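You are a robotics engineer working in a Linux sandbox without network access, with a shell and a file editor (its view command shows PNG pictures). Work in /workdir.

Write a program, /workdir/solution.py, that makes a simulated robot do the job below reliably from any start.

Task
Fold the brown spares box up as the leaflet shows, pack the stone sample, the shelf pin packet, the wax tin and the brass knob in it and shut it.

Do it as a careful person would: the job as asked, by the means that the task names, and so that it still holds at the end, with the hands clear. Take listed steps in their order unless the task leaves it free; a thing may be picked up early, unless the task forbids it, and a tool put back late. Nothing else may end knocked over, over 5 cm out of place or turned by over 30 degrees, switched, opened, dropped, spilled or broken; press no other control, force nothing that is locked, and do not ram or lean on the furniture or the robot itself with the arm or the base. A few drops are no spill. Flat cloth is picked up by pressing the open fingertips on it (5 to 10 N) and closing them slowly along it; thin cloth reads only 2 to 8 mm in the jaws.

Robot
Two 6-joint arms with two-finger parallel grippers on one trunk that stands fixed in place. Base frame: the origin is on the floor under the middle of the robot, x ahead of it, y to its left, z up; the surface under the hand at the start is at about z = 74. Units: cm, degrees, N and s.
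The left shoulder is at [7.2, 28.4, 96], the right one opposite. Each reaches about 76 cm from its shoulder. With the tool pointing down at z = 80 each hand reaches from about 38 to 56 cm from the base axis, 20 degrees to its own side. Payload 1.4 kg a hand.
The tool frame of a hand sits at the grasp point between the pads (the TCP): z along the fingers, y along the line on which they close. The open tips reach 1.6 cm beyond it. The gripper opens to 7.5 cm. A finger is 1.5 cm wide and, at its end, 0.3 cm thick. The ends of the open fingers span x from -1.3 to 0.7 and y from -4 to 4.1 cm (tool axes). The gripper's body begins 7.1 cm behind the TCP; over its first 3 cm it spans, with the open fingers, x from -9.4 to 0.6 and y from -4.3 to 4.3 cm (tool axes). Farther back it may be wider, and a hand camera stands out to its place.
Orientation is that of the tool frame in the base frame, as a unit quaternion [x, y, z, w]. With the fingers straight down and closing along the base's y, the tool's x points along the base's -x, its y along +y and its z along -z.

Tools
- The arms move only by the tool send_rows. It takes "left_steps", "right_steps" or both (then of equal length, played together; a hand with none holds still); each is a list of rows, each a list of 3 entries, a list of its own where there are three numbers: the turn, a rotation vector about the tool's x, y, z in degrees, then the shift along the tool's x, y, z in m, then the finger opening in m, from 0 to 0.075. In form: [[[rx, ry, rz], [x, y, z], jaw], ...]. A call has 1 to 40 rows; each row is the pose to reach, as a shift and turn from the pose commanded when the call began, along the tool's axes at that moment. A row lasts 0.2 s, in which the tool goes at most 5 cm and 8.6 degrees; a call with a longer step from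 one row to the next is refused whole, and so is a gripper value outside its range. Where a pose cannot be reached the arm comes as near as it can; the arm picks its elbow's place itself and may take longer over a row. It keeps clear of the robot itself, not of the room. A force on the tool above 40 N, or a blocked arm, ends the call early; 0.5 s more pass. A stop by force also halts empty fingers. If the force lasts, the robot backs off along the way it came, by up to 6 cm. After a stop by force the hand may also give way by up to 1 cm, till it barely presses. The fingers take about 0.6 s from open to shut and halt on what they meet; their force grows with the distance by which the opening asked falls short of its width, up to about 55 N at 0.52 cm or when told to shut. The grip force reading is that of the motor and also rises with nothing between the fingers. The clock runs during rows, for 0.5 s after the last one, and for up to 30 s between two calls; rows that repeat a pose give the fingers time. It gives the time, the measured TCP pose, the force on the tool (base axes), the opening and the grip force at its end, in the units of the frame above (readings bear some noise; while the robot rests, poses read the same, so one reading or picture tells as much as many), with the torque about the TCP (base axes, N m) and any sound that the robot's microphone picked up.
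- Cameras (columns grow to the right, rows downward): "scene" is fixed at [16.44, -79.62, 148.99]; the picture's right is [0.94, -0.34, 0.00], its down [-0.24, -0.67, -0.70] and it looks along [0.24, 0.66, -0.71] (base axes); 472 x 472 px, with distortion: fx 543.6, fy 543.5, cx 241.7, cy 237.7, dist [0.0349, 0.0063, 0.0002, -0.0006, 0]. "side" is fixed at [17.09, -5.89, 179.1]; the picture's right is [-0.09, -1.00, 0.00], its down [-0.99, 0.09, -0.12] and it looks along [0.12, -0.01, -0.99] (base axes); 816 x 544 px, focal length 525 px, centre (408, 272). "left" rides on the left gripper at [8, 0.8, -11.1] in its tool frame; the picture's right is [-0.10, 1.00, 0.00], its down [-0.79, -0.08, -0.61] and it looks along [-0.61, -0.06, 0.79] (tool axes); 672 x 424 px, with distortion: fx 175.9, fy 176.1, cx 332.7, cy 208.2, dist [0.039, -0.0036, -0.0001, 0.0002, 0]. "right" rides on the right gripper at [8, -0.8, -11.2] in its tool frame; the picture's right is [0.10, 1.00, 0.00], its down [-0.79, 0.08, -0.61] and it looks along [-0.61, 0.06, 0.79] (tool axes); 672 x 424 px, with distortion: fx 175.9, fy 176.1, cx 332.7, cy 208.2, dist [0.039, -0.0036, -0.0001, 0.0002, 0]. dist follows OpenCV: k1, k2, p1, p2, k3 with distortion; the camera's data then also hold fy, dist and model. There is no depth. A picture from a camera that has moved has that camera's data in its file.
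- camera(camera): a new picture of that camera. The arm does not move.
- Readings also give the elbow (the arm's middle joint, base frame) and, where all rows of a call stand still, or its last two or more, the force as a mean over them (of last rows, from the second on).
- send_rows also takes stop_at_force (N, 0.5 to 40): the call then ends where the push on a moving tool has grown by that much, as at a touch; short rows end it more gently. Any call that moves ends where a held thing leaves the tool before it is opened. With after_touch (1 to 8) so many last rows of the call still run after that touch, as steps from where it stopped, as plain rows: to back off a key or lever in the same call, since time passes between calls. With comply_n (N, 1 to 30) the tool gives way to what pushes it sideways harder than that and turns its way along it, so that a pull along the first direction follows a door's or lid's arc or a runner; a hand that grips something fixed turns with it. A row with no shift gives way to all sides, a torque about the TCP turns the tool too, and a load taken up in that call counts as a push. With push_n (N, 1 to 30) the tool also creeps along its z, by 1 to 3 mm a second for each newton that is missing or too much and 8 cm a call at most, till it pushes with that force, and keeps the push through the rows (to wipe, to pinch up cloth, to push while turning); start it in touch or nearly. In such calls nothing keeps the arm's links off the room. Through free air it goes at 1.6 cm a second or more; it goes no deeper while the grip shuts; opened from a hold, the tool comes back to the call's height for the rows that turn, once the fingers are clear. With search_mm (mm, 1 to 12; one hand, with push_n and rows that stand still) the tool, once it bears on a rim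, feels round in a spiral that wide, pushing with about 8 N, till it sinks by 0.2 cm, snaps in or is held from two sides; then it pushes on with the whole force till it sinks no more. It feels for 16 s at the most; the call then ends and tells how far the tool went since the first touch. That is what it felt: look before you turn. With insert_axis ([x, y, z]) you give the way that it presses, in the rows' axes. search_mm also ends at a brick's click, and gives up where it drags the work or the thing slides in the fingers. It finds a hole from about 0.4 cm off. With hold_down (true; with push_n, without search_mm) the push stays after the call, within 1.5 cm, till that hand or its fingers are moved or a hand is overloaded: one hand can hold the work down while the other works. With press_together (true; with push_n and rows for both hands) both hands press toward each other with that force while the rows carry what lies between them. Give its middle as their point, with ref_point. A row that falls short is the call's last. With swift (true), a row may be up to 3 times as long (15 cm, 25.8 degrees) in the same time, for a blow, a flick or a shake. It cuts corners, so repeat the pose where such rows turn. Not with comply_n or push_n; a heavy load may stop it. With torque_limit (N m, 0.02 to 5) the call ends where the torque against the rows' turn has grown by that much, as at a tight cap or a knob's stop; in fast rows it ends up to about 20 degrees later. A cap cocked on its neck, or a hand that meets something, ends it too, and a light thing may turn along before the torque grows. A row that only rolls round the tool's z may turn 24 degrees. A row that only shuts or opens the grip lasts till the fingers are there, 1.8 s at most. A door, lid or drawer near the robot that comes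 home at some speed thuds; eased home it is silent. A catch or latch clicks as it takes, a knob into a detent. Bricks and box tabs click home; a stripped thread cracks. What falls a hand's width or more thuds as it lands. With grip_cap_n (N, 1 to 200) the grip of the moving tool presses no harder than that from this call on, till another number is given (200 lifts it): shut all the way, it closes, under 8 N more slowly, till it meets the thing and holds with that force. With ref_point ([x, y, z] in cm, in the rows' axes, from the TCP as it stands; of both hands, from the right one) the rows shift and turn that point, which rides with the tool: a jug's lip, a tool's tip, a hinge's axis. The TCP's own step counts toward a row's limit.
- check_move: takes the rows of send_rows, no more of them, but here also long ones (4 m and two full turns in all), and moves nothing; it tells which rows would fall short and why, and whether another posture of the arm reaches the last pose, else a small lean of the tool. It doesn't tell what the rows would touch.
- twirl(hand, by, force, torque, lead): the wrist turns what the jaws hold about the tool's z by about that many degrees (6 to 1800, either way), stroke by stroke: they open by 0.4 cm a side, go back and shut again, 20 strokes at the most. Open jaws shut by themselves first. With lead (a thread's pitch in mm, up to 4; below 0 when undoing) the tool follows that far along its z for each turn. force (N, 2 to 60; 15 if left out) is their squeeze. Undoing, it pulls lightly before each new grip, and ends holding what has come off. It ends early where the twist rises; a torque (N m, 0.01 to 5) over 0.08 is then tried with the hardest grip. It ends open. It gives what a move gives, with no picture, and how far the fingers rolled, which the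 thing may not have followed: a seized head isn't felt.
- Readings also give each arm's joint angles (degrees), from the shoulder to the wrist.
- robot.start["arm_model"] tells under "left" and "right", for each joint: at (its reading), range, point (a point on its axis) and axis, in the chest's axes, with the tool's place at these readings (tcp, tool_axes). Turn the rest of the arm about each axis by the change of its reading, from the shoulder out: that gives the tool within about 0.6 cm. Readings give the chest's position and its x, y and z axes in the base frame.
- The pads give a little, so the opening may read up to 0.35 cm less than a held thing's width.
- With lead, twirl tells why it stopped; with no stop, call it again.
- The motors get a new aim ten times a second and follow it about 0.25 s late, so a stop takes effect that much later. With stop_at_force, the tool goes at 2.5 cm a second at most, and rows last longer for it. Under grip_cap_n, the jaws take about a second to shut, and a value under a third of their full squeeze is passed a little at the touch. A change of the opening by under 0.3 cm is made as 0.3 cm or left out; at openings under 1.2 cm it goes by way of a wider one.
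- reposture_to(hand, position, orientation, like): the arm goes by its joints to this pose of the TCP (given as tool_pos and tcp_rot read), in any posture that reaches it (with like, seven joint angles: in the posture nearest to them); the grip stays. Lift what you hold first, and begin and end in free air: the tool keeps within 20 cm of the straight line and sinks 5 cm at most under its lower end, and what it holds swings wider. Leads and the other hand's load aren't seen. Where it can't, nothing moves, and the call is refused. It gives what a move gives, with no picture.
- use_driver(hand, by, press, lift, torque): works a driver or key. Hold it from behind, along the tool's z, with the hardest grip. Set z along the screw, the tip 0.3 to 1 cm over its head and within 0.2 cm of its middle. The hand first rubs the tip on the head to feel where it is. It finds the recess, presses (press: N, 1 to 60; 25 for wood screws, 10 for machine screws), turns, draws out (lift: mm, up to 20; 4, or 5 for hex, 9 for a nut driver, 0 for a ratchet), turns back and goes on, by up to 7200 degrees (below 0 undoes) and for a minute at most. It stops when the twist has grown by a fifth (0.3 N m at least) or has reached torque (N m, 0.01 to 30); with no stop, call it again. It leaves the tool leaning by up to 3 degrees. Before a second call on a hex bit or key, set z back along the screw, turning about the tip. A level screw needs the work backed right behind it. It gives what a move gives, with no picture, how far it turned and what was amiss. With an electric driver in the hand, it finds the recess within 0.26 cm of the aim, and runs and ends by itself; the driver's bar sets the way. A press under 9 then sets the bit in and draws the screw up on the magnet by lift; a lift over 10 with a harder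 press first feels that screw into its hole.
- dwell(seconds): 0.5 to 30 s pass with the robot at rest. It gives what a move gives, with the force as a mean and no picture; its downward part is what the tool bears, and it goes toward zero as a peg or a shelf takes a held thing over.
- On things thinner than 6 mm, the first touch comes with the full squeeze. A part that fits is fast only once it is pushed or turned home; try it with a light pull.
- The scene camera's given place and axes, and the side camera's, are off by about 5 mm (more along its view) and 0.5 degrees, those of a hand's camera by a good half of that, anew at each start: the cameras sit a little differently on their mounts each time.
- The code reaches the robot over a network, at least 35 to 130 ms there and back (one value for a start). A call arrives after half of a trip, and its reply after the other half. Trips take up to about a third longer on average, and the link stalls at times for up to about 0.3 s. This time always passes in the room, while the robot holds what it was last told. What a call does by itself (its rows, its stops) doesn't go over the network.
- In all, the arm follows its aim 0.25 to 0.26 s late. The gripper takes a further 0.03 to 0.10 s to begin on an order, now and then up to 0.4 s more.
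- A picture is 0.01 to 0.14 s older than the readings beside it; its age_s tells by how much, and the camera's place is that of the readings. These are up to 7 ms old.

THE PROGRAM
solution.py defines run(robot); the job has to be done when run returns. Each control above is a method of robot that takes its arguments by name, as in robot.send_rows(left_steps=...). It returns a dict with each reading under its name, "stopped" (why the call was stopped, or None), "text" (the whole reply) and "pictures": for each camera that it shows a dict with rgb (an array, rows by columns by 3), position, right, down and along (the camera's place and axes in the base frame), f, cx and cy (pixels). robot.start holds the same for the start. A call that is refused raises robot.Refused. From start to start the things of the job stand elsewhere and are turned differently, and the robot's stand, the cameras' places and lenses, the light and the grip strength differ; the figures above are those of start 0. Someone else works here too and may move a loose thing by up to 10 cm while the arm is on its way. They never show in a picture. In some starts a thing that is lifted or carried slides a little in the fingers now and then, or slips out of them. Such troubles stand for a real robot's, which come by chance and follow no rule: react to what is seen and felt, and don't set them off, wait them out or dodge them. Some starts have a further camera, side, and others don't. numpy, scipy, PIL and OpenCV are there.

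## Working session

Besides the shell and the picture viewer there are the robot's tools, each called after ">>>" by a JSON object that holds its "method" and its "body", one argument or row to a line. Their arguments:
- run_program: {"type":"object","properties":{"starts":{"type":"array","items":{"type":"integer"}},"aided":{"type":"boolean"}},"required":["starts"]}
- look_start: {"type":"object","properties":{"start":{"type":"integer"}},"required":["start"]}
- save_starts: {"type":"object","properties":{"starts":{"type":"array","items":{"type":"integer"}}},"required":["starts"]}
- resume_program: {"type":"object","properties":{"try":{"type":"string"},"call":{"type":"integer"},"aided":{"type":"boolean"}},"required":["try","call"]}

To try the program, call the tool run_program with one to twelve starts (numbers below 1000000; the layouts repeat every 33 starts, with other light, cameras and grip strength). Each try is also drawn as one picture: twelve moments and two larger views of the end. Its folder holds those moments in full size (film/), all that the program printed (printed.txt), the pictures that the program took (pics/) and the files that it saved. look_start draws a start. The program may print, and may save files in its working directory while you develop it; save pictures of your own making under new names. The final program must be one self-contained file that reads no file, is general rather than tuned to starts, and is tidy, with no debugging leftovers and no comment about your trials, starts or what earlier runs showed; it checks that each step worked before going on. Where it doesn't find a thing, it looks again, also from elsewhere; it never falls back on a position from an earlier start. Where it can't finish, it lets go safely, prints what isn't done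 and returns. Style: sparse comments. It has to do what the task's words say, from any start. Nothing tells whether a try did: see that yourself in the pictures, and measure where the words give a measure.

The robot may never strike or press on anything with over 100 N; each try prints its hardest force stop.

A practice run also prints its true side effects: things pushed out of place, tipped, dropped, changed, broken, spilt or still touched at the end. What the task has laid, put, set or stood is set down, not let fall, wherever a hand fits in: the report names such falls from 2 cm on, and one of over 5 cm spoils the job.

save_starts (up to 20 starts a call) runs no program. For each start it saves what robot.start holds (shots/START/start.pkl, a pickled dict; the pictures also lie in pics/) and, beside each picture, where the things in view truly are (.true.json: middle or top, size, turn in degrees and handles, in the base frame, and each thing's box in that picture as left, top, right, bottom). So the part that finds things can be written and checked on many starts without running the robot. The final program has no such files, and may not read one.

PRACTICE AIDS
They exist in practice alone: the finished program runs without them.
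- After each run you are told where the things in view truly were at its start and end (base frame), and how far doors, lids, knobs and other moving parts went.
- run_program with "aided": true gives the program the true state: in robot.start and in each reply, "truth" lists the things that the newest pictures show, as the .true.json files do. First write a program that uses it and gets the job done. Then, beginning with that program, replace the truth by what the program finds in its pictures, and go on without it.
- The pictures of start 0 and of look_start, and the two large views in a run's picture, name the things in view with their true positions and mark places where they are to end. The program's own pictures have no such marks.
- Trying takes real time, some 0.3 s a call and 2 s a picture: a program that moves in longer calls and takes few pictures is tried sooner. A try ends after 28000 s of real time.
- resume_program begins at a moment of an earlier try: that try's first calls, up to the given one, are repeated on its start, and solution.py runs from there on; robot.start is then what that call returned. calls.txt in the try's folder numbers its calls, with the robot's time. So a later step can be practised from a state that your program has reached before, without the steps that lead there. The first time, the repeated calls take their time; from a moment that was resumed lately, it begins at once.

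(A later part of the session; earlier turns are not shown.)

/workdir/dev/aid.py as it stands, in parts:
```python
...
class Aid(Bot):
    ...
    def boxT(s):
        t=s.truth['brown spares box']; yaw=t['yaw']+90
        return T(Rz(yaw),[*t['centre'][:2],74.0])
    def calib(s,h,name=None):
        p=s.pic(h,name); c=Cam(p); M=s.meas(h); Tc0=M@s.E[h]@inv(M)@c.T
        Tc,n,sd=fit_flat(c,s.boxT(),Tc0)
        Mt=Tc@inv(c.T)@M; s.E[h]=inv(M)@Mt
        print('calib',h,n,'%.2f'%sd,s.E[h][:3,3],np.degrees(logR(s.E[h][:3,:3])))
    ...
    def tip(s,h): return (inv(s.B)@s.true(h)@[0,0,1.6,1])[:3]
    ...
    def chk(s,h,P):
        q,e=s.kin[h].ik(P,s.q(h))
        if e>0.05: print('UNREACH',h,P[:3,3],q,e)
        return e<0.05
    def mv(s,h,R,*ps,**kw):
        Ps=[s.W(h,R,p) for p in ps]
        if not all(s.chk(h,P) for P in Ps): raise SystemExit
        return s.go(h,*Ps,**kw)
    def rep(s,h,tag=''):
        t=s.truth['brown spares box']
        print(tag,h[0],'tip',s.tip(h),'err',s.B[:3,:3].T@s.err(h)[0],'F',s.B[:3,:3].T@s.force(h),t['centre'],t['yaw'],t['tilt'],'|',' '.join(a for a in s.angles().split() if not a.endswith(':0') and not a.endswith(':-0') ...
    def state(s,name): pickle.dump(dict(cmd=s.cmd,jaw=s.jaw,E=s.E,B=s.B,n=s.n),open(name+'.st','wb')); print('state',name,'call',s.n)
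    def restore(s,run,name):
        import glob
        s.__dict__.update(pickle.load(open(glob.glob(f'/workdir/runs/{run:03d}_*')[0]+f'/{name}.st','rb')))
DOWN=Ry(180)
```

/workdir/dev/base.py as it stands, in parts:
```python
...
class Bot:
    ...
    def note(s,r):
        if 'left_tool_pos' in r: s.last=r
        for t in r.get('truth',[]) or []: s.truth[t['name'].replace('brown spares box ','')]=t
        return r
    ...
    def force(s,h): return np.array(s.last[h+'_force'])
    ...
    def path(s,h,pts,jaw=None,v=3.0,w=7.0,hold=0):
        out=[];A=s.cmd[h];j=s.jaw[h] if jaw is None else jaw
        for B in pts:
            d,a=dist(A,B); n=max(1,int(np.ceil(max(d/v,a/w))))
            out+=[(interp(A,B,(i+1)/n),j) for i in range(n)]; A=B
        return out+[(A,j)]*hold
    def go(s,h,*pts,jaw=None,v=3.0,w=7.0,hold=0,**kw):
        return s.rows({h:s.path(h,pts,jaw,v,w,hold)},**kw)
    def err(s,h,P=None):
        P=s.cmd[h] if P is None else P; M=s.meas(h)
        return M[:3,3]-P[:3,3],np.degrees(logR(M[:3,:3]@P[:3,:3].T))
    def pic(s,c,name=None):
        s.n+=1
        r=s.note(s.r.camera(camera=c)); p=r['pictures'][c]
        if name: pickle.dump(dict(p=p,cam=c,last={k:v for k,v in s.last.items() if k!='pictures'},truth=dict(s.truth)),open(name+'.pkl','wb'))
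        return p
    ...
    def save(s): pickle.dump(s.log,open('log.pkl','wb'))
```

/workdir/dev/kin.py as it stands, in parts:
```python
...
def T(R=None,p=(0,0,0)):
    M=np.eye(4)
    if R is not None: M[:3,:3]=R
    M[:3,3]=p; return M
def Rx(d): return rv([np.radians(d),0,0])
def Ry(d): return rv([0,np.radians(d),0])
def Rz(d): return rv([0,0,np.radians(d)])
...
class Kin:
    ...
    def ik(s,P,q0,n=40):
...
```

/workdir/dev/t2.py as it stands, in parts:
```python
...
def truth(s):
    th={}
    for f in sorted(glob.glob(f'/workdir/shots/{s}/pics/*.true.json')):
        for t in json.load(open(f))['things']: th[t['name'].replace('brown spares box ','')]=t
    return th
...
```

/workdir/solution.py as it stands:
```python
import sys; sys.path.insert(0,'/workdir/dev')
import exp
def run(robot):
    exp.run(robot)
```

View /workdir/v/a.png

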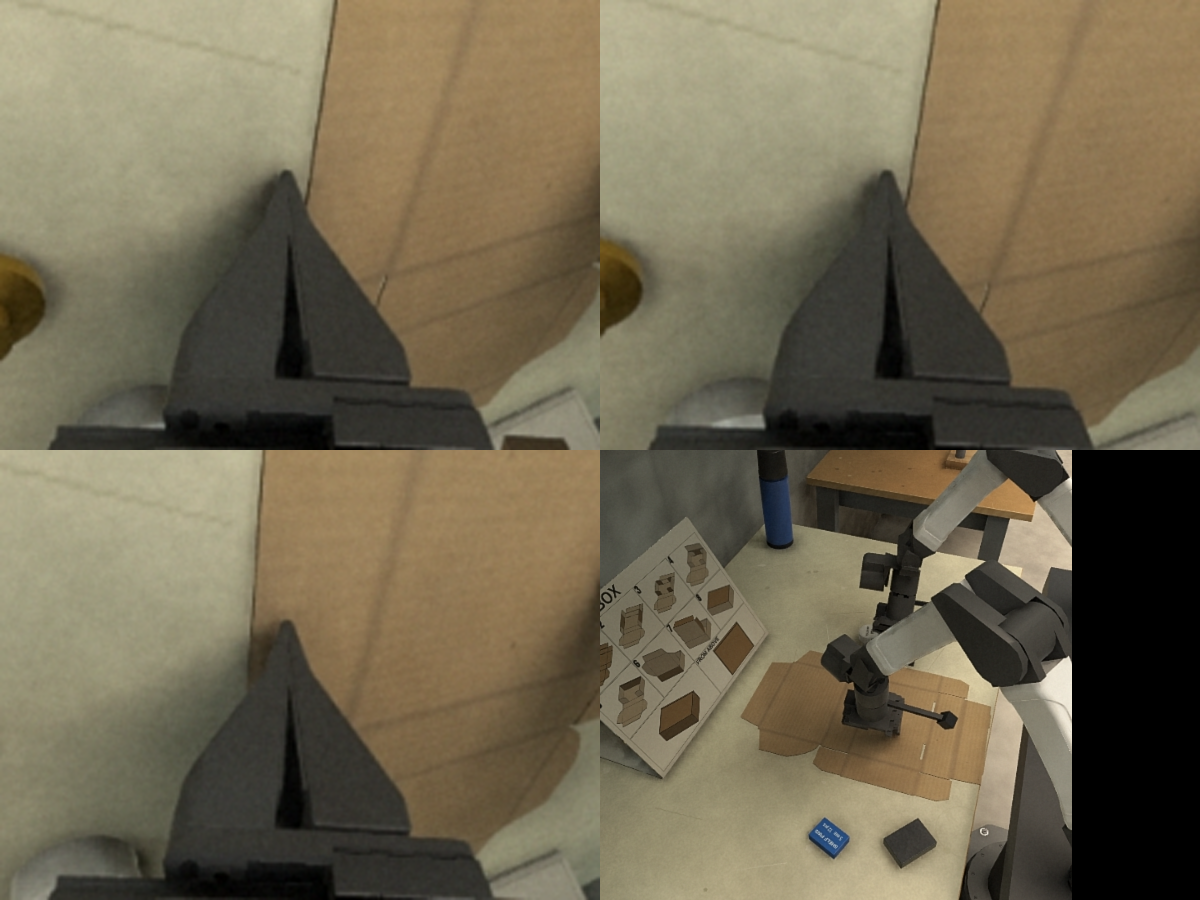

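```bash
cd /workdir; cat >> dev/aid.py <<'E'
def ang(b,n): return b.truth.get(n,{}).get('now',np.nan)
E
cat > dev/exp.py <<'E'
from aid import *
def run(robot):
    b=Aid(robot); b.restore(5,'s1')
    RL=Rx(-15)@DOWN
    b.mv('left',RL,[-1,3,-0.6])
    for tilt,dz in ((25,0.0),(45,0.0),(0,0.0)):
        RR=Rx(tilt)@DOWN
        b.mv('right',RR,[0,-16.5,2]); b.B=b.boxT(); b.calib('right')
        z=0.4
        while True:
            b.mv('right',RR,[0,-16.0,z])
            if b.err('right')[0][2]>0.25 or z<-0.8: break
            z-=0.15
        z0=b.tip('right')[2]; b.rep('right','touch')
        b.mv('right',RR,[0,-16.0,z0+0.3]);b.mv('right',RR,[0,-16.0,z0-0.12]); b.rep('right','hover')
        for y in (-15.6,-15.2,-14.8): b.mv('right',RR,[0,y,z0-0.08]); b.rep('right',y)
        for a in (4,8,14,22,35,50):
            r=4.6; p=[0,-10.1-r*np.cos(np.radians(a)),z0+5.2*np.sin(np.radians(a))]
            b.mv('right',RR,p); b.rep('right',a)
            if a==22 and ang(b,'right side')<2: break
        if ang(b,'right side')>5: break
    else: return
    b.pic('right','d')
    for top in (60,90,120,150):
        for a in range(top-30,top+1,15):
            r=4.0; p=[0,-10.1-r*np.cos(np.radians(a)),r*np.sin(np.radians(a))]
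            b.mv('right',RR,p)
        b.rep('right',top); b.pic('right',f'd{top}')
        b.mv('right',RR,*[[0,-10.1-r*np.cos(np.radians(a)),r*np.sin(np.radians(a))] for a in range(top-10,10,-10)]); b.rep('right','rel')
    b.mv('right',RR,[0,-18,2])
    for i in range(2): b.note(robot.dwell(seconds=10)); b.rep('right','wait')
E
cat > last.sh <<'E'
#!/bin/bash
d=$(ls -d /workdir/runs/* | tail -1); echo $d; cat $d/printed.txt
E
chmod +x last.sh
```

```text
(no output)
```

>>> {"method": "resume_program", "body": {
  "try": "005_start23",
  "call": 24,
  "aided": true
}}

```text
start 23: the program ran to its end; ended at 54 s after 47 calls; force stops 0; side effects: spares is still touched; picture: runs/006_start23/film.png
truly, at the start (base frame, cm): brown spares box middle [39.1, 3.3, 74.1], turned -87.0 degrees; stone sample middle [30.2, 27.3, 74.9], turned 141.0 degrees; brown spares box inside top [39.2, 3.3, 74.2], turned -87.0 degrees; shelf pin packet middle [42.7, 30.9, 74.9], turned -20.0 degrees; wax tin middle [51.6, -18.9, 74.9], turned -76.0 degrees; brass knob middle [42.5, -22.5, 75.0], turned 91.0 degrees; brown spares box left side middle [38.5, 16.0, 74.1], turned to 0.0 degrees (shut 90.0, open 0.0); brown spares box left front ear middle [28.9, 15.5, 74.1], turned to -0.0 degrees (shut 90.0, open 0.0); brown spares box left back ear middle [48.0, 16.4, 74.1], turned to 0.0 degrees (shut 90.0, open 0.0); brown spares box front wall middle [29.5, 2.9, 74.1], turned to -0.0 degrees (shut 90.0, open 0.0); brown spares box wall top middle [26.7, 2.7, 74.1], turned to -0.0 degrees (shut 90.0, open 0.0); brown spares box back wall middle [48.7, 3.7, 74.1], turned to -0.0 degrees (shut 90.0, open 0.0); brown spares box inner wall middle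 [23.9, 2.6, 74.1], turned to -0.0 degrees (shut 90.0, open 0.0); brown spares box left lid wing middle [57.7, 15.9, 74.1], turned to 0.0 degrees (shut 90.0, open 0.0); brown spares box lid middle [57.9, 4.1, 74.1], turned to 0.0 degrees (shut 90.0, open 0.0); brown spares box right side middle [39.7, -9.4, 74.1], turned to 0.0 degrees (shut 90.0, open 0.0)
truly, at the end (base frame, cm): brown spares box middle [39.1, 3.2, 74.1], turned -88.0 degrees; stone sample middle [30.2, 27.3, 74.9], turned 141.0 degrees; brown spares box inside top [39.2, 3.2, 74.2], turned -88.0 degrees; shelf pin packet middle [42.7, 30.9, 74.9], turned -20.0 degrees; wax tin middle [51.6, -18.9, 74.9], turned -76.0 degrees; brass knob middle [42.5, -22.5, 75.0], turned 91.0 degrees; brown spares box right side middle [39.6, -9.5, 74.1], turned to 0.0 degrees (shut 90.0, open 0.0); brown spares box left side middle [38.5, 15.9, 74.1], turned to 0.0 degrees (shut 90.0, open 0.0); brown spares box front wall middle [29.5, 2.8, 74.1], turned to -0.0 degrees (shut 90.0, open 0.0); brown spares box right back ear middle [49.1, -9.1, 74.1], turned to 0.0 degrees (shut 90.0, open 0.0); brown spares box right front ear middle [30.0, -9.9, 74.1], turned to 0.0 degrees (shut 90.0, open 0.0); brown spares box back wall middle [48.6, 3.6, 74.1], turned to 0.0 degrees (shut 90.0, open 0.0); brown spares box wall top middle [26.7, 2.7, 74.1], turned to -0.0 degrees (shut 90.0, open 0.0); brown spares box left front ear middle [28.9, 15.5, 74.1], turned to -0.0 degrees (shut 90.0, open 0.0); brown spares box left back ear middle [48.0, 16.3, 74.1], turned to 0.0 degrees (shut 90.0, open 0.0); brown spares box inner wall middle [23.9, 2.6, 74.1], turned to -0.0 degrees (shut 90.0, open 0.0)
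truly, parts that move: brown spares box left side turns from 90 (shut) to 0 (open) degrees: 0 at the start, 0 to 0 on the way, 0 at the end; brown spares box left front ear turns from 90 (shut) to 0 (open) degrees: -0 at the start, -0 to -0 on the way, -0 at the end; brown spares box left back ear turns from 90 (shut) to 0 (open) degrees: 0 at the start, 0 to 0 on the way, 0 at the end; brown spares box front wall turns from 90 (shut) to 0 (open) degrees: -0 at the start, -0 to -0 on the way, -0 at the end; brown spares box wall top turns from 90 (shut) to 0 (open) degrees: -0 at the start, -0 to -0 on the way, -0 at the end; brown spares box back wall turns from 90 (shut) to 0 (open) degrees: -0 at the start, -0 to -0 on the way, 0 at the end; brown spares box inner wall turns from 90 (shut) to 0 (open) degrees: -0 at the start, -0 to -0 on the way, -0 at the end; brown spares box left lid wing turns from 90 (shut) to 0 (open) degrees: 0 at the start, 0 to 0 on the way, 0 at the end
1] -88.0 0 | 
4 r tip [ -0.07 -15.46   0.06] err [-0.06 -0.73 -0.23] F [ 1.35 -4.88  2.1 ] [39.1, 3.2, 74.1] -88.0 0 | 
8 r tip [ -0.03 -15.44   0.18] err [-0.03 -0.74 -0.47] F [ 1.14 -3.06 -2.5 ] [39.1, 3.2, 74.1] -88.0 0 | 
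14 r tip [  0.02 -14.84   0.78] err [ 0.02 -0.26 -0.4 ] F [ 0.47  1.38 -2.2 ] [39.1, 3.2, 74.1] -88.0 0 | 
22 r tip [  0.11 -14.61   1.49] err [ 0.1  -0.23 -0.38] F [ 0.77 -0.54 -2.8 ] [39.1, 3.2, 74.1] -88.0 0 | 
calib right 82 0.38 [ 0.53 -0.35 -0.57] [-0.75  1.73  3.3 ]
touch r tip [ -0.12 -16.1   -0.  ] err [-0.11 -0.1   0.34] F [-2.06 -4.53  6.5 ] [39.1, 3.2, 74.1] -88.0 0 | 
hover r tip [ -0.08 -16.05   0.06] err [-0.07 -0.05  0.18] F [-1.44 -1.15  4.  ] [39.1, 3.2, 74.1] -88.0 0 | 
-15.6 r tip [ -0.12 -15.79   0.1 ] err [-0.11 -0.19  0.18] F [ 2.85 -7.2   5.  ] [39.1, 3.2, 74.1] -88.0 0 | 
-15.2 r tip [ -0.12 -15.46   0.11] err [-0.11 -0.26  0.19] F [ 3.12 -5.31  3.2 ] [39.1, 3.2, 74.1] -88.0 0 | 
-14.8 r tip [ -0.13 -15.25   0.09] err [-0.12 -0.45  0.17] F [  1.18 -12.05   7.7 ] [39.1, 3.2, 74.1] -88.0 0 | 
4 r tip [ -0.07 -15.28   0.18] err [-0.06 -0.57 -0.17] F [ 2.39 -8.89  3.6 ] [39.1, 3.2, 74.1] -88.0 0 | 
8 r tip [ -0.03 -15.28   0.25] err [-0.03 -0.6  -0.45] F [ 2.94 -7.61 -1.3 ] [39.1, 3.2, 74.1] -88.0 0 | 
14 r tip [ -0.03 -14.8    0.84] err [-0.02 -0.22 -0.41] F [ 1.61  0.14 -1.5 ] [39.1, 3.2, 74.1] -88.0 0 | 
22 r tip [  0.12 -14.5    1.57] err [ 0.11 -0.12 -0.36] F [ 2.49 -0.19 -1.7 ] [39.1, 3.2, 74.1] -88.0 0 | 
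calib right 59 0.20 [ 0.49 -0.98 -0.29] [-0.36  3.6   0.66]
touch r tip [ -0.32 -16.09   0.67] err [-0.31 -0.09  0.26] F [ 0.49 -0.32  2.  ] [39.1, 3.2, 74.1] -88.0 0 | 
hover r tip [ -0.09 -15.95   0.66] err [-0.09  0.05  0.11] F [-1.04 -1.06  0.8 ] [39.1, 3.2, 74.1] -88.0 0 | 
-15.6 r tip [  0.03 -15.58   0.68] err [0.03 0.01 0.09] F [-4.06 -1.76  1.1 ] [39.1, 3.2, 74.1] -88.0 0 | 
-15.2 r tip [  0.13 -15.11   0.74] err [0.11 0.09 0.15] F [-2.9 -2.7  0.4] [39.1, 3.2, 74.1] -88.0 0 | 
-14.8 r tip [  0.09 -14.71   0.62] err [0.08 0.08 0.03] F [-4.3  -2.65  1.6 ] [39.1, 3.2, 74.1] -88.0 0 | 
4 r tip [ -0.06 -14.62   0.84] err [-0.06  0.06 -0.19] F [-1.34 -1.05 -1.5 ] [39.1, 3.2, 74.1] -88.0 0 | 
8 r tip [ -0.03 -14.6    1.05] err [-0.03  0.05 -0.34] F [-0.03 -0.8  -2.1 ] [39.1, 3.2, 74.1] -88.0 0 | 
14 r tip [  0.01 -14.57   1.59] err [ 0.01 -0.   -0.33] F [ 0.68 -0.72 -1.7 ] [39.1, 3.2, 74.1] -88.0 0 | 
22 r tip [  0.  -14.4   2.3] err [-0.   -0.03 -0.31] F [ 0.35  1.29 -2.4 ] [39.1, 3.2, 74.1] -88.0 0 |
```

```bash
cd /workdir; cat > dev/exp.py <<'E'
from aid import *
def run(robot):
    b=Aid(robot); b.restore(5,'s1'); h='right'
    RL=Rx(-15)@DOWN
    b.mv('left',RL,[-1,3,2],[-1,6,2]); b.mv('left',RL,[-1,6,-0.6])
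    E0=b.E[h].copy()
    for tilt,jaw in ((0,0),(10,4.0),(25,4.0),(3,4.0),(40,4.0)):
        RR=Rx(tilt)@DOWN; off=RR@np.array([0,jaw/2,0])
        def mv(p,**k): b.mv(h,RR,np.array(p)+off,jaw=jaw,**k)
        def rep(tag): print(tag,b.tip(h)-off,'F',(b.B[:3,:3].T@b.force(h)).round(),ang(b,'right side'))
        b.E[h]=E0.copy()
        mv([0,-16.5,5],hold=2); b.B=b.boxT(); b.calib(h)
        z=0.4
        while True:
            mv([0,-16.0,z])
            if b.force(h)[2]>5 or z<-0.8: break
            z-=0.15
        z0=b.tip(h)[2]-off[2]; rep(f'touch {tilt} {jaw}')
        mv([0,-16.0,z0+0.3]);mv([0,-16.0,z0-0.14])
        for y in (-15.6,-15.2,-14.9,-14.6): mv([0,y,z0-0.12]); rep(y)
        b.pic(h,f'p{tilt}')
        for a in (4,8,14,22,35,50):
            r=4.5; p=[0,-10.1-r*np.cos(np.radians(a)),z0+5.2*np.sin(np.radians(a))]
            mv(p); rep(a)
            if a==14 and ang(b,'right side')<2: break
        if ang(b,'right side')>5: break
    else: return
    b.pic('right','d')
    for top in (60,90,120,150):
        for a in range(top-30,top+1,15):
            r=4.0; mv([0,-10.1-r*np.cos(np.radians(a)),r*np.sin(np.radians(a))])
        rep(top); b.pic('right',f'd{top}')
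        b.mv('right',RR,*[off+[0,-10.1-r*np.cos(np.radians(a)),r*np.sin(np.radians(a))] for a in range(top-10,10,-10)]); rep('rel')
    for i in range(2): b.note(robot.dwell(seconds=10)); rep('wait')
E
```

```text
(no output)
```

>>> {"method": "resume_program", "body": {
  "try": "005_start23",
  "call": 24,
  "aided": true
}}

```text
start 23: the program ran to its end; ended at 128 s after 115 calls; force stops 0; side effects: spares is still touched; picture: runs/007_start23/film.png
truly, at the start (base frame, cm): brown spares box middle [39.1, 3.3, 74.1], turned -87.0 degrees; stone sample middle [30.2, 27.3, 74.9], turned 141.0 degrees; brown spares box inside top [39.2, 3.3, 74.2], turned -87.0 degrees; shelf pin packet middle [42.7, 30.9, 74.9], turned -20.0 degrees; wax tin middle [51.6, -18.9, 74.9], turned -76.0 degrees; brass knob middle [42.5, -22.5, 75.0], turned 91.0 degrees; brown spares box left side middle [38.5, 16.0, 74.1], turned to 0.0 degrees (shut 90.0, open 0.0); brown spares box left front ear middle [28.9, 15.5, 74.1], turned to -0.0 degrees (shut 90.0, open 0.0); brown spares box left back ear middle [48.0, 16.4, 74.1], turned to 0.0 degrees (shut 90.0, open 0.0); brown spares box front wall middle [29.5, 2.9, 74.1], turned to -0.0 degrees (shut 90.0, open 0.0); brown spares box wall top middle [26.7, 2.7, 74.1], turned to -0.0 degrees (shut 90.0, open 0.0); brown spares box back wall middle [48.7, 3.7, 74.1], turned to -0.0 degrees (shut 90.0, open 0.0); brown spares box inner wall middle [23.9, 2.6, 74.1], turned to -0.0 degrees (shut 90.0, open 0.0); brown spares box left lid wing middle [57.7, 15.9, 74.1], turned to 0.0 degrees (shut 90.0, open 0.0); brown spares box lid middle [57.9, 4.1, 74.1], turned to 0.0 degrees (shut 90.0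, open 0.0); brown spares box right side middle [39.7, -9.4, 74.1], turned to 0.0 degrees (shut 90.0, open 0.0)
truly, at the end (base frame, cm): brown spares box middle [39.1, 3.1, 74.1], turned -88.0 degrees; stone sample middle [30.2, 27.3, 74.9], turned 141.0 degrees; brown spares box inside top [39.2, 3.1, 74.2], turned -88.0 degrees; shelf pin packet middle [42.7, 30.9, 74.9], turned -20.0 degrees; wax tin middle [51.6, -18.9, 74.9], turned -76.0 degrees; brass knob middle [42.5, -22.5, 75.0], turned 91.0 degrees; brown spares box right side middle [39.6, -9.6, 74.5], turned to 8.1 degrees (shut 90.0, open 0.0); brown spares box left side middle [38.5, 15.8, 74.1], turned to 0.0 degrees (shut 90.0, open 0.0); brown spares box right back ear middle [49.1, -9.1, 74.5], turned to 0.0 degrees (shut 90.0, open 0.0); brown spares box left front ear middle [28.9, 15.4, 74.1], turned to 0.0 degrees (shut 90.0, open 0.0); brown spares box right front ear middle [29.9, -9.9, 74.5], turned to 0.0 degrees (shut 90.0, open 0.0); brown spares box front wall middle [29.5, 2.7, 74.1], turned to 0.0 degrees (shut 90.0, open 0.0); brown spares box left back ear middle [48.0, 16.2, 74.1], turned to 0.0 degrees (shut 90.0, open 0.0); brown spares box back wall middle [48.6, 3.5, 74.1], turned to 0.0 degrees (shut 90.0, open 0.0); brown spares box wall top middle [26.7, 2.6, 74.1], turned to -0.0 degrees (shut 90.0, open 0.0); brown spares box inner wall middle [23.9, 2.5, 74.1], turned to -0.0 degrees (shut 90.0, open 0.0)
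truly, parts that move: brown spares box left side turns from 90 (shut) to 0 (open) degrees: 0 at the start, 0 to 0 on the way, 0 at the end; brown spares box left front ear turns from 90 (shut) to 0 (open) degrees: -0 at the start, -0 to -0 on the way, 0 at the end; brown spares box left back ear turns from 90 (shut) to 0 (open) degrees: 0 at the start, 0 to 0 on the way, 0 at the end; brown spares box front wall turns from 90 (shut) to 0 (open) degrees: -0 at the start, -0 to -0 on the way, 0 at the end; brown spares box wall top turns from 90 (shut) to 0 (open) degrees: -0 at the start, -0 to -0 on the way, -0 at the end; brown spares box back wall turns from 90 (shut) to 0 (open) degrees: -0 at the start, -0 to -0 on the way, 0 at the end; brown spares box inner wall turns from 90 (shut) to 0 (open) degrees: -0 at the start, -0 to -0 on the way, -0 at the end; brown spares box left lid wing turns from 90 (shut) to 0 (open) degrees: 0 at the start, 0 to 0 on the way, 0 at the end
 0.0
8 [  0.01 -15.38   0.58] F [ 0. -3. -2.] 1.2
14 [  0.02 -15.25   1.13] F [ 0. -1. -3.] 0.4
calib right 100 0.28 [ 0.55 -1.02 -0.15] [0.12 3.64 1.22]
touch 10 4.0 [  0.08 -16.26  -0.05] F [ 1. -1.  8.] 0.4
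-15.6 [  0.07 -16.14   0.01] F [-3. -4.  4.] 0.4
-15.2 [  0.04 -16.07  -0.02] F [-2. -3.  4.] 0.4
-14.9 [ -0.   -15.54  -0.01] F [-2. -3.  4.] 0.4
-14.6 [ -0.02 -15.49  -0.03] F [-2. -4.  6.] 0.4
4 [ -0.01 -15.22   0.12] F [-1. -2.  0.] 1.0
8 [ -0.02 -15.21   0.25] F [ 2. -3. -2.] 1.4
14 [ -0.05 -14.92   0.83] F [ 1. -0. -1.] 0.4
calib right 94 0.27 [ 0.51 -0.88 -0.34] [-0.26  3.11  2.16]
touch 25 4.0 [  0.06 -16.11  -0.02] F [-1. -1.  7.] 0.4
-15.6 [  0.05 -16.     0.02] F [-1. -5.  7.] 0.4
-15.2 [  0.03 -15.94  -0.01] F [-1. -7.  8.] 0.4
-14.9 [ -0.01 -15.83  -0.02] F [-2. -7.  9.] 0.4
-14.6 [  0.   -15.79  -0.05] F [-2. -7.  9.] 0.4
4 [ -0.1  -15.32   0.1 ] F [ 0. -3.  0.] 0.4
8 [ -0.04 -15.33   0.19] F [ 1. -3. -2.] 0.4
14 [  0.08 -14.8    0.82] F [ 0. -1. -3.] 0.3
calib right 92 0.30 [ 0.65 -1.08 -0.35] [0.46 3.46 1.09]
touch 3 4.0 [  0.06 -16.2    0.24] F [ 1. -0.  6.] -0.0
-15.6 [  0.06 -15.95   0.27] F [-3. -4.  3.] -0.0
-15.2 [  0.05 -15.65   0.32] F [-3. -3.  4.] -0.0
-14.9 [  0.03 -15.35   0.33] F [-2. -3.  3.] -0.0
-14.6 [  0.04 -15.27   0.33] F [-2. -6.  4.] -0.0
4 [  0.01 -15.26   0.45] F [-2. -3.  0.] -0.0
8 [ -0.16 -15.02   0.66] F [ 1.  0. -2.] -0.0
14 [  0.03 -14.68   1.22] F [ 1.  0. -2.] -0.0
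calib right 95 0.29 [ 0.29 -0.65 -0.46] [-0.73  2.54  2.72]
touch 40 4.0 [ -0.11 -16.07  -0.  ] F [-2. -2.  6.] 0.0
-15.6 [ -0.02 -15.92   0.03] F [-4. -6.  7.] 0.0
-15.2 [ -0.01 -15.69   0.04] F [-0. -7.  8.] 0.0
-14.9 [ -0.01 -15.56   0.01] F [  1. -11.  12.] 0.0
-14.6 [ -0.05 -15.35  -0.01] F [ 1. -9. 11.] 0.0
4 [  0.06 -15.2    0.13] F [ 3. -6.  3.] -0.0
8 [  0.05 -15.16   0.2 ] F [ 4. -5. -0.] -0.0
14 [  0.08 -15.13   0.67] F [ 2. -3. -1.] 4.1
22 [  0.09 -15.03   1.12] F [ 1. -5. -3.] 9.0
35 [  0.08 -14.73   2.01] F [ 1. -4. -4.] 18.8
50 [  0.05 -14.1    3.09] F [ 2. -6. -0.] 32.2
60 [  0.09 -14.33   1.99] F [  1. -12.   2.] 18.8
rel [  0.08 -14.93   0.87] F [ 0. -4.  2.] 7.8
90 [ -0.24 -10.32   3.7 ] F [ 1. -1. -2.] 8.1
rel [ -0.04 -13.94   1.41] F [0. 1. 1.] 8.1
120 [-0.27 -8.25  3.64] F [-3. -0.  2.] 8.1
rel [ -0.03 -13.96   1.46] F [-0.  0.  3.] 8.1
150 [-0.35 -6.76  2.2 ] F [-3. -1.  2.] 8.1
rel [ -0.03 -13.94   1.4 ] F [-2. -1.  2.] 8.1
wait [  0.01 -13.94   1.37] F [-0.  1.  1.] 8.1
wait [  0.01 -13.93   1.37] F [-0. -1.  1.] 8.1
```

```bash
cd /workdir; cat > dev/exp.py <<'E'
from aid import *
def run(robot):
    b=Aid(robot); b.restore(5,'s1'); h='right'
    RL=Rx(-15)@DOWN
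    b.mv('left',RL,[-1,3,2],[-1,5,2]); b.mv('left',RL,[-1,5,-0.7])
    E0=b.E[h].copy()
    for tilt,jaw in ((55,4.0),(45,4.0)):
        RR=Rx(tilt)@DOWN; off=RR@np.array([0,jaw/2,0])
        def mv(*ps,**k): b.mv(h,RR,*[np.array(p)+off for p in ps],jaw=jaw,**k)
        def rep(tag): print(tag,b.tip(h)-off,'F',(b.B[:3,:3].T@b.force(h)).round(),ang(b,'right side'))
        def arc(r,a0,a1,z0=0): return [[0,-10.1-r*np.cos(np.radians(a)),z0+r*np.sin(np.radians(a))] for a in np.linspace(a0,a1,int(abs(a1-a0)/8)+2)]
        b.E[h]=E0.copy()
        mv([0,-16.5,5],hold=2); b.B=b.boxT(); b.calib(h)
        z=0.4
        while True:
            mv([0,-16.0,z])
            if b.force(h)[2]>4 or z<-0.8: break
            z-=0.15
        z0=b.tip(h)[2]-off[2]; rep(f'touch {tilt} {jaw}')
        for y in (-15.2,-14.6,-14.2): mv([0,y,z0-0.15]); rep(y)
        b.pic(h,f'p{tilt}')
        for a in (8,14,22,35,50):
            r=4.5; p=[0,-10.1-r*np.cos(np.radians(a)),z0+5.2*np.sin(np.radians(a))]
            mv(p); rep(a)
            if a==14 and ang(b,'right side')<2: break
        if ang(b,'right side')>5: break
    else: return
    b.pic('right','d')
    mv([0,-16.5,4.5],[0,-17,0.7]); rep('off')
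    mv([0,-14,0.7]); rep('under')
    for top in (60,90,114,114,135):
        mv(*arc(4,15,top)); rep(top); 
        if top==114: b.note(robot.dwell(seconds=10 if ang(b,'right side') and 'w' in dir() else 0.5)); w=1
        mv(*arc(4,top,10)); rep('rel')
    b.note(robot.dwell(seconds=20)); rep('wait')
    mv([0,-20,8]); b.pic('right','e')
    b.mv('left',DOWN,[-1,5,3],jaw=7); b.mv('left',DOWN,[-1,3,3],[-1,3,-0.6]); b.rep('left','press')
    b.mv('left',DOWN,[-5,3,-0.6],v=1); b.rep('left','drag')
    b.mv('left',Rz(15)@DOWN,[-5,3,-0.6],w=3); b.rep('left','turn')
E
```

```text
(no output)
```

>>> {"method": "resume_program", "body": {
  "try": "005_start23",
  "call": 24,
  "aided": true
}}

```text
start 23: the program ran to its end; ended at 106 s after 41 calls; force stops 0; side effects: spares is still touched; picture: runs/008_start23/film.png
truly, at the start (base frame, cm): brown spares box middle [39.1, 3.3, 74.1], turned -87.0 degrees; stone sample middle [30.2, 27.3, 74.9], turned 141.0 degrees; brown spares box inside top [39.2, 3.3, 74.2], turned -87.0 degrees; shelf pin packet middle [42.7, 30.9, 74.9], turned -20.0 degrees; wax tin middle [51.6, -18.9, 74.9], turned -76.0 degrees; brass knob middle [42.5, -22.5, 75.0], turned 91.0 degrees; brown spares box left side middle [38.5, 16.0, 74.1], turned to 0.0 degrees (shut 90.0, open 0.0); brown spares box left front ear middle [28.9, 15.5, 74.1], turned to -0.0 degrees (shut 90.0, open 0.0); brown spares box left back ear middle [48.0, 16.4, 74.1], turned to 0.0 degrees (shut 90.0, open 0.0); brown spares box front wall middle [29.5, 2.9, 74.1], turned to -0.0 degrees (shut 90.0, open 0.0); brown spares box wall top middle [26.7, 2.7, 74.1], turned to -0.0 degrees (shut 90.0, open 0.0); brown spares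 box back wall middle [48.7, 3.7, 74.1], turned to -0.0 degrees (shut 90.0, open 0.0); brown spares box inner wall middle [23.9, 2.6, 74.1], turned to -0.0 degrees (shut 90.0, open 0.0); brown spares box left lid wing middle [57.7, 15.9, 74.1], turned to 0.0 degrees (shut 90.0, open 0.0); brown spares box lid middle [57.9, 4.1, 74.1], turned to 0.0 degrees (shut 90.0, open 0.0); brown spares box right side middle [39.7, -9.4, 74.1], turned to 0.0 degrees (shut 90.0, open 0.0)
truly, at the end (base frame, cm): brown spares box middle [38.6, 3.6, 74.1], turned -88.0 degrees; stone sample middle [30.2, 27.3, 74.9], turned 141.0 degrees; brown spares box inside top [38.7, 3.6, 74.2], turned -88.0 degrees; shelf pin packet middle [42.7, 30.9, 74.9], turned -20.0 degrees; wax tin middle [51.6, -18.9, 74.9], turned -76.0 degrees; brass knob middle [42.5, -22.5, 75.0], turned 91.0 degrees; brown spares box front wall middle [29.0, 3.3, 74.1], turned to 0.0 degrees (shut 90.0, open 0.0); brown spares box left side middle [38.1, 16.3, 74.1], turned to 0.1 degrees (shut 90.0, open 0.0); brown spares box back wall middle [48.2, 4.0, 74.1], turned to 0.0 degrees (shut 90.0, open 0.0); brown spares box wall top middle [26.2, 3.2, 74.1], turned to -0.0 degrees (shut 90.0, open 0.0); brown spares box right side middle [39.0, -7.7, 76.4], turned to 61.0 degrees (shut 90.0, open 0.0); brown spares box left front ear middle [28.5, 15.9, 74.1], turned to 0.0 degrees (shut 90.0, open 0.0); brown spares box inner wall middle [23.4, 3.0, 74.1], turned to -0.0 degrees (shut 90.0, open 0.0); brown spares box right back ear middle [48.5, -7.3, 76.4], turned to 0.0 degrees (shut 90.0, open 0.0); brown spares box left back ear middle [47.6, 16.7, 74.1], turned to 0.0 degrees (shut 90.0, open 0.0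); brown spares box right front ear middle [29.4, -8.1, 76.4], turned to 0.0 degrees (shut 90.0, open 0.0)
truly, parts that move: brown spares box left side turns from 90 (shut) to 0 (open) degrees: 0 at the start, 0 to 0.1 on the way, 0.1 at the end; brown spares box left front ear turns from 90 (shut) to 0 (open) degrees: -0 at the start, -0 to -0 on the way, 0 at the end; brown spares box left back ear turns from 90 (shut) to 0 (open) degrees: 0 at the start, 0 to 0 on the way, 0 at the end; brown spares box front wall turns from 90 (shut) to 0 (open) degrees: -0 at the start, -0 to -0 on the way, 0 at the end; brown spares box wall top turns from 90 (shut) to 0 (open) degrees: -0 at the start, -0 to -0 on the way, -0 at the end; brown spares box back wall turns from 90 (shut) to 0 (open) degrees: -0 at the start, -0 to -0 on the way, 0 at the end; brown spares box inner wall turns from 90 (shut) to 0 (open) degrees: -0 at the start, -0 to -0 on the way, -0 at the end; brown spares box left lid wing turns from 90 (shut) to 0 (open) degrees: 0 at the start, 0 to 0 on the way, 0 at the end
calib right 85 0.31 [ 0.   -0.35 -0.41] [-1.33  2.16  2.66]
touch 55 4.0 [ -0.04 -16.    -0.05] F [-2. -0.  4.] 0.0
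-15.2 [ -0.05 -15.52  -0.01] F [ 2. -9.  6.] 0.0
-14.6 [ -0.05 -15.01   0.02] F [  3. -10.   7.] -0.0
-14.2 [ -0.05 -14.89  -0.  ] F [  1. -15.  10.] -0.0
8 [  0.06 -15.01   0.16] F [ 2. -5. -2.] -0.0
14 [  0.08 -14.97   0.58] F [ 3. -5. -4.] 4.3
22 [  0.08 -14.89   1.16] F [ 4. -5. -4.] 10.4
35 [  0.07 -14.56   2.05] F [ 3. -7. -2.] 20.3
50 [  0.08 -13.94   3.08] F [ 2. -8.  1.] 33.2
off [ -0.1  -17.09   0.77] F [-3.  1.  1.] 10.7
under [ -0.2  -14.19   0.58] F [ 1. -1. -1.] 14.7
60 [ -0.   -12.55   2.83] F [ 3. -4. -3.] 46.2
rel [ -0.09 -14.09   0.64] F [-3.  0.  1.] 20.8
90 [ -0.08 -10.39   3.67] F [ 4. -3. -2.] 81.5
rel [ -0.09 -14.12   0.71] F [-2.  0.  2.] 39.3
114 [-0.12 -8.67  3.76] F [-1. -2.  3.] 108.5
rel [ -0.03 -14.05   0.68] F [-3. -0.  2.] 56.8
114 [-0.19 -8.67  3.72] F [-2. -2.  3.] 109.3
rel [ -0.12 -14.05   0.66] F [-3.  1.  2.] 62.1
135 [-0.23 -7.38  3.13] F [-2. -3.  2.] 131.5
rel [ -0.09 -14.04   0.72] F [-3.  0.  2.] 62.8
wait [ -0.05 -14.07   0.67] F [-1.  0.  1.] 62.0
press l tip [-1.37  3.07  0.22] err [-0.34  0.06  0.82] F [ 0.5  -0.03 13.3 ] [39.3, 3.9, 74.1] -88.0 0 | RS:61
drag l tip [-2.42  3.15 -0.08] err [2.43 0.12 0.55] F [ 8.76  0.94 19.  ] [38.9, 3.7, 74.1] -88.0 0 | RS:61
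turn l tip [-2.01  3.19 -0.04] err [2.82 0.16 0.58] F [ 7.34  0.62 21.5 ] [38.6, 3.6, 74.1] -88.0 0 | RS:61
```

```bash
cd /workdir; head -3 runs/008_start23/calls.txt; tail -12 runs/008_start23/calls.txt; cat > dev/exp.py <<'E'
from aid import *
def run(robot):
    b=Aid(robot); b.restore(5,'s1'); h='right'
    RL=Rx(-15)@DOWN
    b.mv('left',RL,[-1,3,2],[-1,5,2]); b.mv('left',RL,[-1,5,-0.7])
    tilt,jaw=55,4.0
    RR=Rx(tilt)@DOWN; off=RR@np.array([0,jaw/2,0])
    def mv(*ps,**k): b.mv(h,RR,*[np.array(p)+off for p in ps],jaw=jaw,**k)
    def rep(tag): print(tag,b.tip(h)-off,'F',(b.B[:3,:3].T@b.force(h)).round(),ang(b,'right side'),b.last['t'])
    def arc(r,a0,a1,z0=0): return [[0,-10.1-r*np.cos(np.radians(a)),z0+r*np.sin(np.radians(a))] for a in np.linspace(a0,a1,int(abs(a1-a0)/8)+2)]
    mv([0,-16.5,5],hold=2); b.B=b.boxT(); b.calib(h)
    mv([0,-16,0.5],[0,-16,-0.2],[0,-14.2,-0.2],v=1)
    mv(*arc(4.5,8,55),v=1); rep('lift')
    mv([0,-16.5,4.5],[0,-17,0.7],[0,-14,0.7]); rep('under')
    b.state('s2')
    for top,wait in ((90,0),(90,0),(90,30),(135,0),(135,0),(135,30),(160,0),(175,0),(175,30)):
        mv(*arc(4,15,top)); a=ang(b,'right side'); f=b.force(h)
        if wait: b.note(robot.dwell(seconds=wait))
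        mv(*arc(4,top,10)); print(top,wait,'max',a,f,'rest',ang(b,'right side'))
    for i in range(3): b.note(robot.dwell(seconds=30)); rep('wait')
E
```

```text
1 2.4 s send_rows
2 3.4 s send_rows
3 3.4 s camera
54 56.3 s send_rows
55 66.9 s dwell
56 70.4 s send_rows
57 74.4 s send_rows
58 78.4 s send_rows
59 98.9 s dwell
60 100.3 s send_rows
61 100.4 s camera
62 101.5 s send_rows
63 102.7 s send_rows
64 104.3 s send_rows
65 105.8 s send_rows
```

>>> {"method": "resume_program", "body": {
  "try": "005_start23",
  "call": 24,
  "aided": true
}}

```text
start 23: the program ran to its end; ended at 281 s after 31 calls; force stops 0; side effects: spares is still touched; picture: runs/009_start23/film.png
truly, at the start (base frame, cm): brown spares box middle [39.1, 3.3, 74.1], turned -87.0 degrees; stone sample middle [30.2, 27.3, 74.9], turned 141.0 degrees; brown spares box inside top [39.2, 3.3, 74.2], turned -87.0 degrees; shelf pin packet middle [42.7, 30.9, 74.9], turned -20.0 degrees; wax tin middle [51.6, -18.9, 74.9], turned -76.0 degrees; brass knob middle [42.5, -22.5, 75.0], turned 91.0 degrees; brown spares box left side middle [38.5, 16.0, 74.1], turned to 0.0 degrees (shut 90.0, open 0.0); brown spares box left front ear middle [28.9, 15.5, 74.1], turned to -0.0 degrees (shut 90.0, open 0.0); brown spares box left back ear middle [48.0, 16.4, 74.1], turned to 0.0 degrees (shut 90.0, open 0.0); brown spares box front wall middle [29.5, 2.9, 74.1], turned to -0.0 degrees (shut 90.0, open 0.0); brown spares box wall top middle [26.7, 2.7, 74.1], turned to -0.0 degrees (shut 90.0, open 0.0); brown spares box back wall middle [48.7, 3.7, 74.1], turned to -0.0 degrees (shut 90.0, open 0.0); brown spares box inner wall middle [23.9, 2.6, 74.1], turned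 to -0.0 degrees (shut 90.0, open 0.0); brown spares box left lid wing middle [57.7, 15.9, 74.1], turned to 0.0 degrees (shut 90.0, open 0.0); brown spares box lid middle [57.9, 4.1, 74.1], turned to 0.0 degrees (shut 90.0, open 0.0); brown spares box right side middle [39.7, -9.4, 74.1], turned to 0.0 degrees (shut 90.0, open 0.0)
truly, at the end (base frame, cm): brown spares box middle [39.1, 3.1, 74.1], turned -87.0 degrees; stone sample middle [30.2, 27.3, 74.9], turned 141.0 degrees; brown spares box inside top [39.2, 3.1, 74.2], turned -87.0 degrees; shelf pin packet middle [42.7, 30.9, 74.9], turned -20.0 degrees; wax tin middle [51.6, -18.9, 74.9], turned -76.0 degrees; brass knob middle [42.5, -22.5, 75.0], turned 91.0 degrees; brown spares box right side middle [39.6, -6.6, 76.7], turned to 98.3 degrees (shut 90.0, open 0.0); brown spares box left side middle [38.5, 15.8, 74.1], turned to 0.0 degrees (shut 90.0, open 0.0); brown spares box right back ear middle [48.3, -8.2, 76.9], turned to -47.1 degrees (shut 90.0, open 0.0); brown spares box right front ear middle [30.9, -9.1, 77.0], turned to -46.6 degrees (shut 90.0, open 0.0); brown spares box front wall middle [29.5, 2.6, 74.1], turned to 0.0 degrees (shut 90.0, open 0.0); brown spares box left front ear middle [28.9, 15.3, 74.1], turned to 0.0 degrees (shut 90.0, open 0.0); brown spares box wall top middle [26.7, 2.5, 74.1], turned to -0.0 degrees (shut 90.0, open 0.0); brown spares box back wall middle [48.7, 3.5, 74.1], turned to 0.0 degrees (shut 90.0, open 0.0); brown spares box left back ear middle [48.0, 16.2, 74.1], turned to 0.0 degrees (shut 90.0, open 0.0); brown spares box inner wall middle [23.9, 2.4, 74.1], turned to -0.0 degrees (shut 90.0, open 0.0)
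truly, parts that move: brown spares box left side turns from 90 (shut) to 0 (open) degrees: 0 at the start, 0 to 0 on the way, 0 at the end; brown spares box left front ear turns from 90 (shut) to 0 (open) degrees: -0 at the start, -0 to -0 on the way, 0 at the end; brown spares box left back ear turns from 90 (shut) to 0 (open) degrees: 0 at the start, 0 to 0 on the way, 0 at the end; brown spares box front wall turns from 90 (shut) to 0 (open) degrees: -0 at the start, -0 to -0 on the way, 0 at the end; brown spares box wall top turns from 90 (shut) to 0 (open) degrees: -0 at the start, -0 to -0 on the way, -0 at the end; brown spares box back wall turns from 90 (shut) to 0 (open) degrees: -0 at the start, -0 to -0 on the way, 0 at the end; brown spares box inner wall turns from 90 (shut) to 0 (open) degrees: -0 at the start, -0 to -0 on the way, -0 at the end; brown spares box left lid wing turns from 90 (shut) to 0 (open) degrees: 0 at the start, 0 to 0 on the way, 0 at the end
calib right 85 0.31 [ 0.   -0.35 -0.41] [-1.33  2.16  2.66]
lift [ -0.   -14.01   2.63] F [  3. -13.   2.] 27.6 25.8
under [ -0.26 -14.63   0.25] F [ 0. -0. -0.] 7.6 27.6
state s2 call 31
90 0 max 79.4 [ 3.2 -2.2 -1.6] rest 38.1
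90 0 max 82.0 [ 1.2 -3.2 -1. ] rest 40.8
90 30 max 82.1 [ 2.7 -2.2 -1.9] rest 47.4
135 0 max 131.3 [-2.  -2.9  2.5] rest 61.7
135 0 max 131.6 [-3.3 -1.6  2.6] rest 62.9
135 30 max 131.1 [-2.5 -2.2  3.1] rest 78.2
160 0 max 148.0 [ -1.8 -10.3  11.5] rest 83.8
175 0 max 156.4 [ -0.4 -12.9  14.9] rest 89.2
175 30 max 163.6 [ -1.1 -11.3  13.8] rest 98.3
wait [ -0.   -14.08   0.61] F [0. 1. 1.] 98.3 220.1
wait [ -0.01 -14.07   0.6 ] F [-1. -0.  1.] 98.3 250.6
wait [ -0.   -14.06   0.6 ] F [-0.  0. -0.] 98.3 281.3
```

```bash
cd /workdir
cat > dev/exp.py <<'E'
from aid import *
def look_R(z,x):
    z=np.array(z,float);z/=np.linalg.norm(z);x=np.array(x,float);x-=z*(x@z);x/=np.linalg.norm(x);return np.c_[x,np.cross(z,x),z]
def run(robot):
    b=Aid(robot); b.B=b.boxT(); t0=time.time()
    rng=np.random.default_rng(0)
    for h,sg in (('right',-1),('left',1)):
        o='left' if h=='right' else 'right'
        b.go(o,T(DOWN,[28,-sg*38,98]),jaw=7.5)
        k=0
        while k<26:
            R=Rx(-sg*rng.uniform(-10,55))@Ry(rng.uniform(-25,15))@Rz(-sg*rng.uniform(-30,100))@DOWN
            p=[rng.uniform(28,46),sg*rng.uniform(-8,22),rng.uniform(81,92)]
            P=T(R,p); q,e=b.kin[h].ik(P,b.q(h))
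            if e>0.05: continue
            q=b.q(h); ok=True
            for Q,_ in b.path(h,[P]):
                q,e=b.kin[h].ik(Q,q); pts=(Q@np.array([[9,0,-11,1],[-9,5,-7,1],[-9,-5,-7,1],[0,6,-7,1],[0,-6,-7,1]]).T).T
                ok&=e<0.05 and pts[:,2].min()>78 and pts[:,0].min()>19
            if not ok: continue
            b.go(h,P,hold=1); b.pic(h,f'c{h[0]}{k}'); k+=1
    print(time.time()-t0,b.last['t'])
    b.go('right',T(DOWN,[28,-38,98]))
    c=robot.start['pictures']['scene']; p=np.array([36,12,84]); v=p-c['position']; v/=np.linalg.norm(v)
    R=look_R(np.cross(v,[1,0,0])*np.sign(-np.cross(v,[1,0,0])[2]),[-1,0,0])
    print(R,b.chk('left',T(R,p)))
    b.go('left',T(DOWN,[36,12,92]),T(R,p),jaw=7.5); b.pic('scene','g1'); b.pic('side','g1s')
    b.go('left',T(R@Rz(60),p)); b.pic('scene','g2')
    b.go('left',T(R@Rz(90),p+[0,0,4])); b.pic('scene','g3');b.pic('side','g3s')
    b.go('left',T(R@Rz(90),p+[0,0,4]),jaw=0,hold=4); b.pic('scene','g4')
    b.go('left',T(DOWN,[36,10,90]),jaw=7.5)
    b.go('right',T(DOWN,[34,-20,95]),T(Rz(80)@Ry(115),[36,-1,92]),jaw=7.5); b.pic('right','g5')
    b.go('left',T(Rz(-90)@DOWN,[36,14,90]),jaw=7.5);  b.pic('right','g6')
    b.save()
E
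```

```text
(no output)
```

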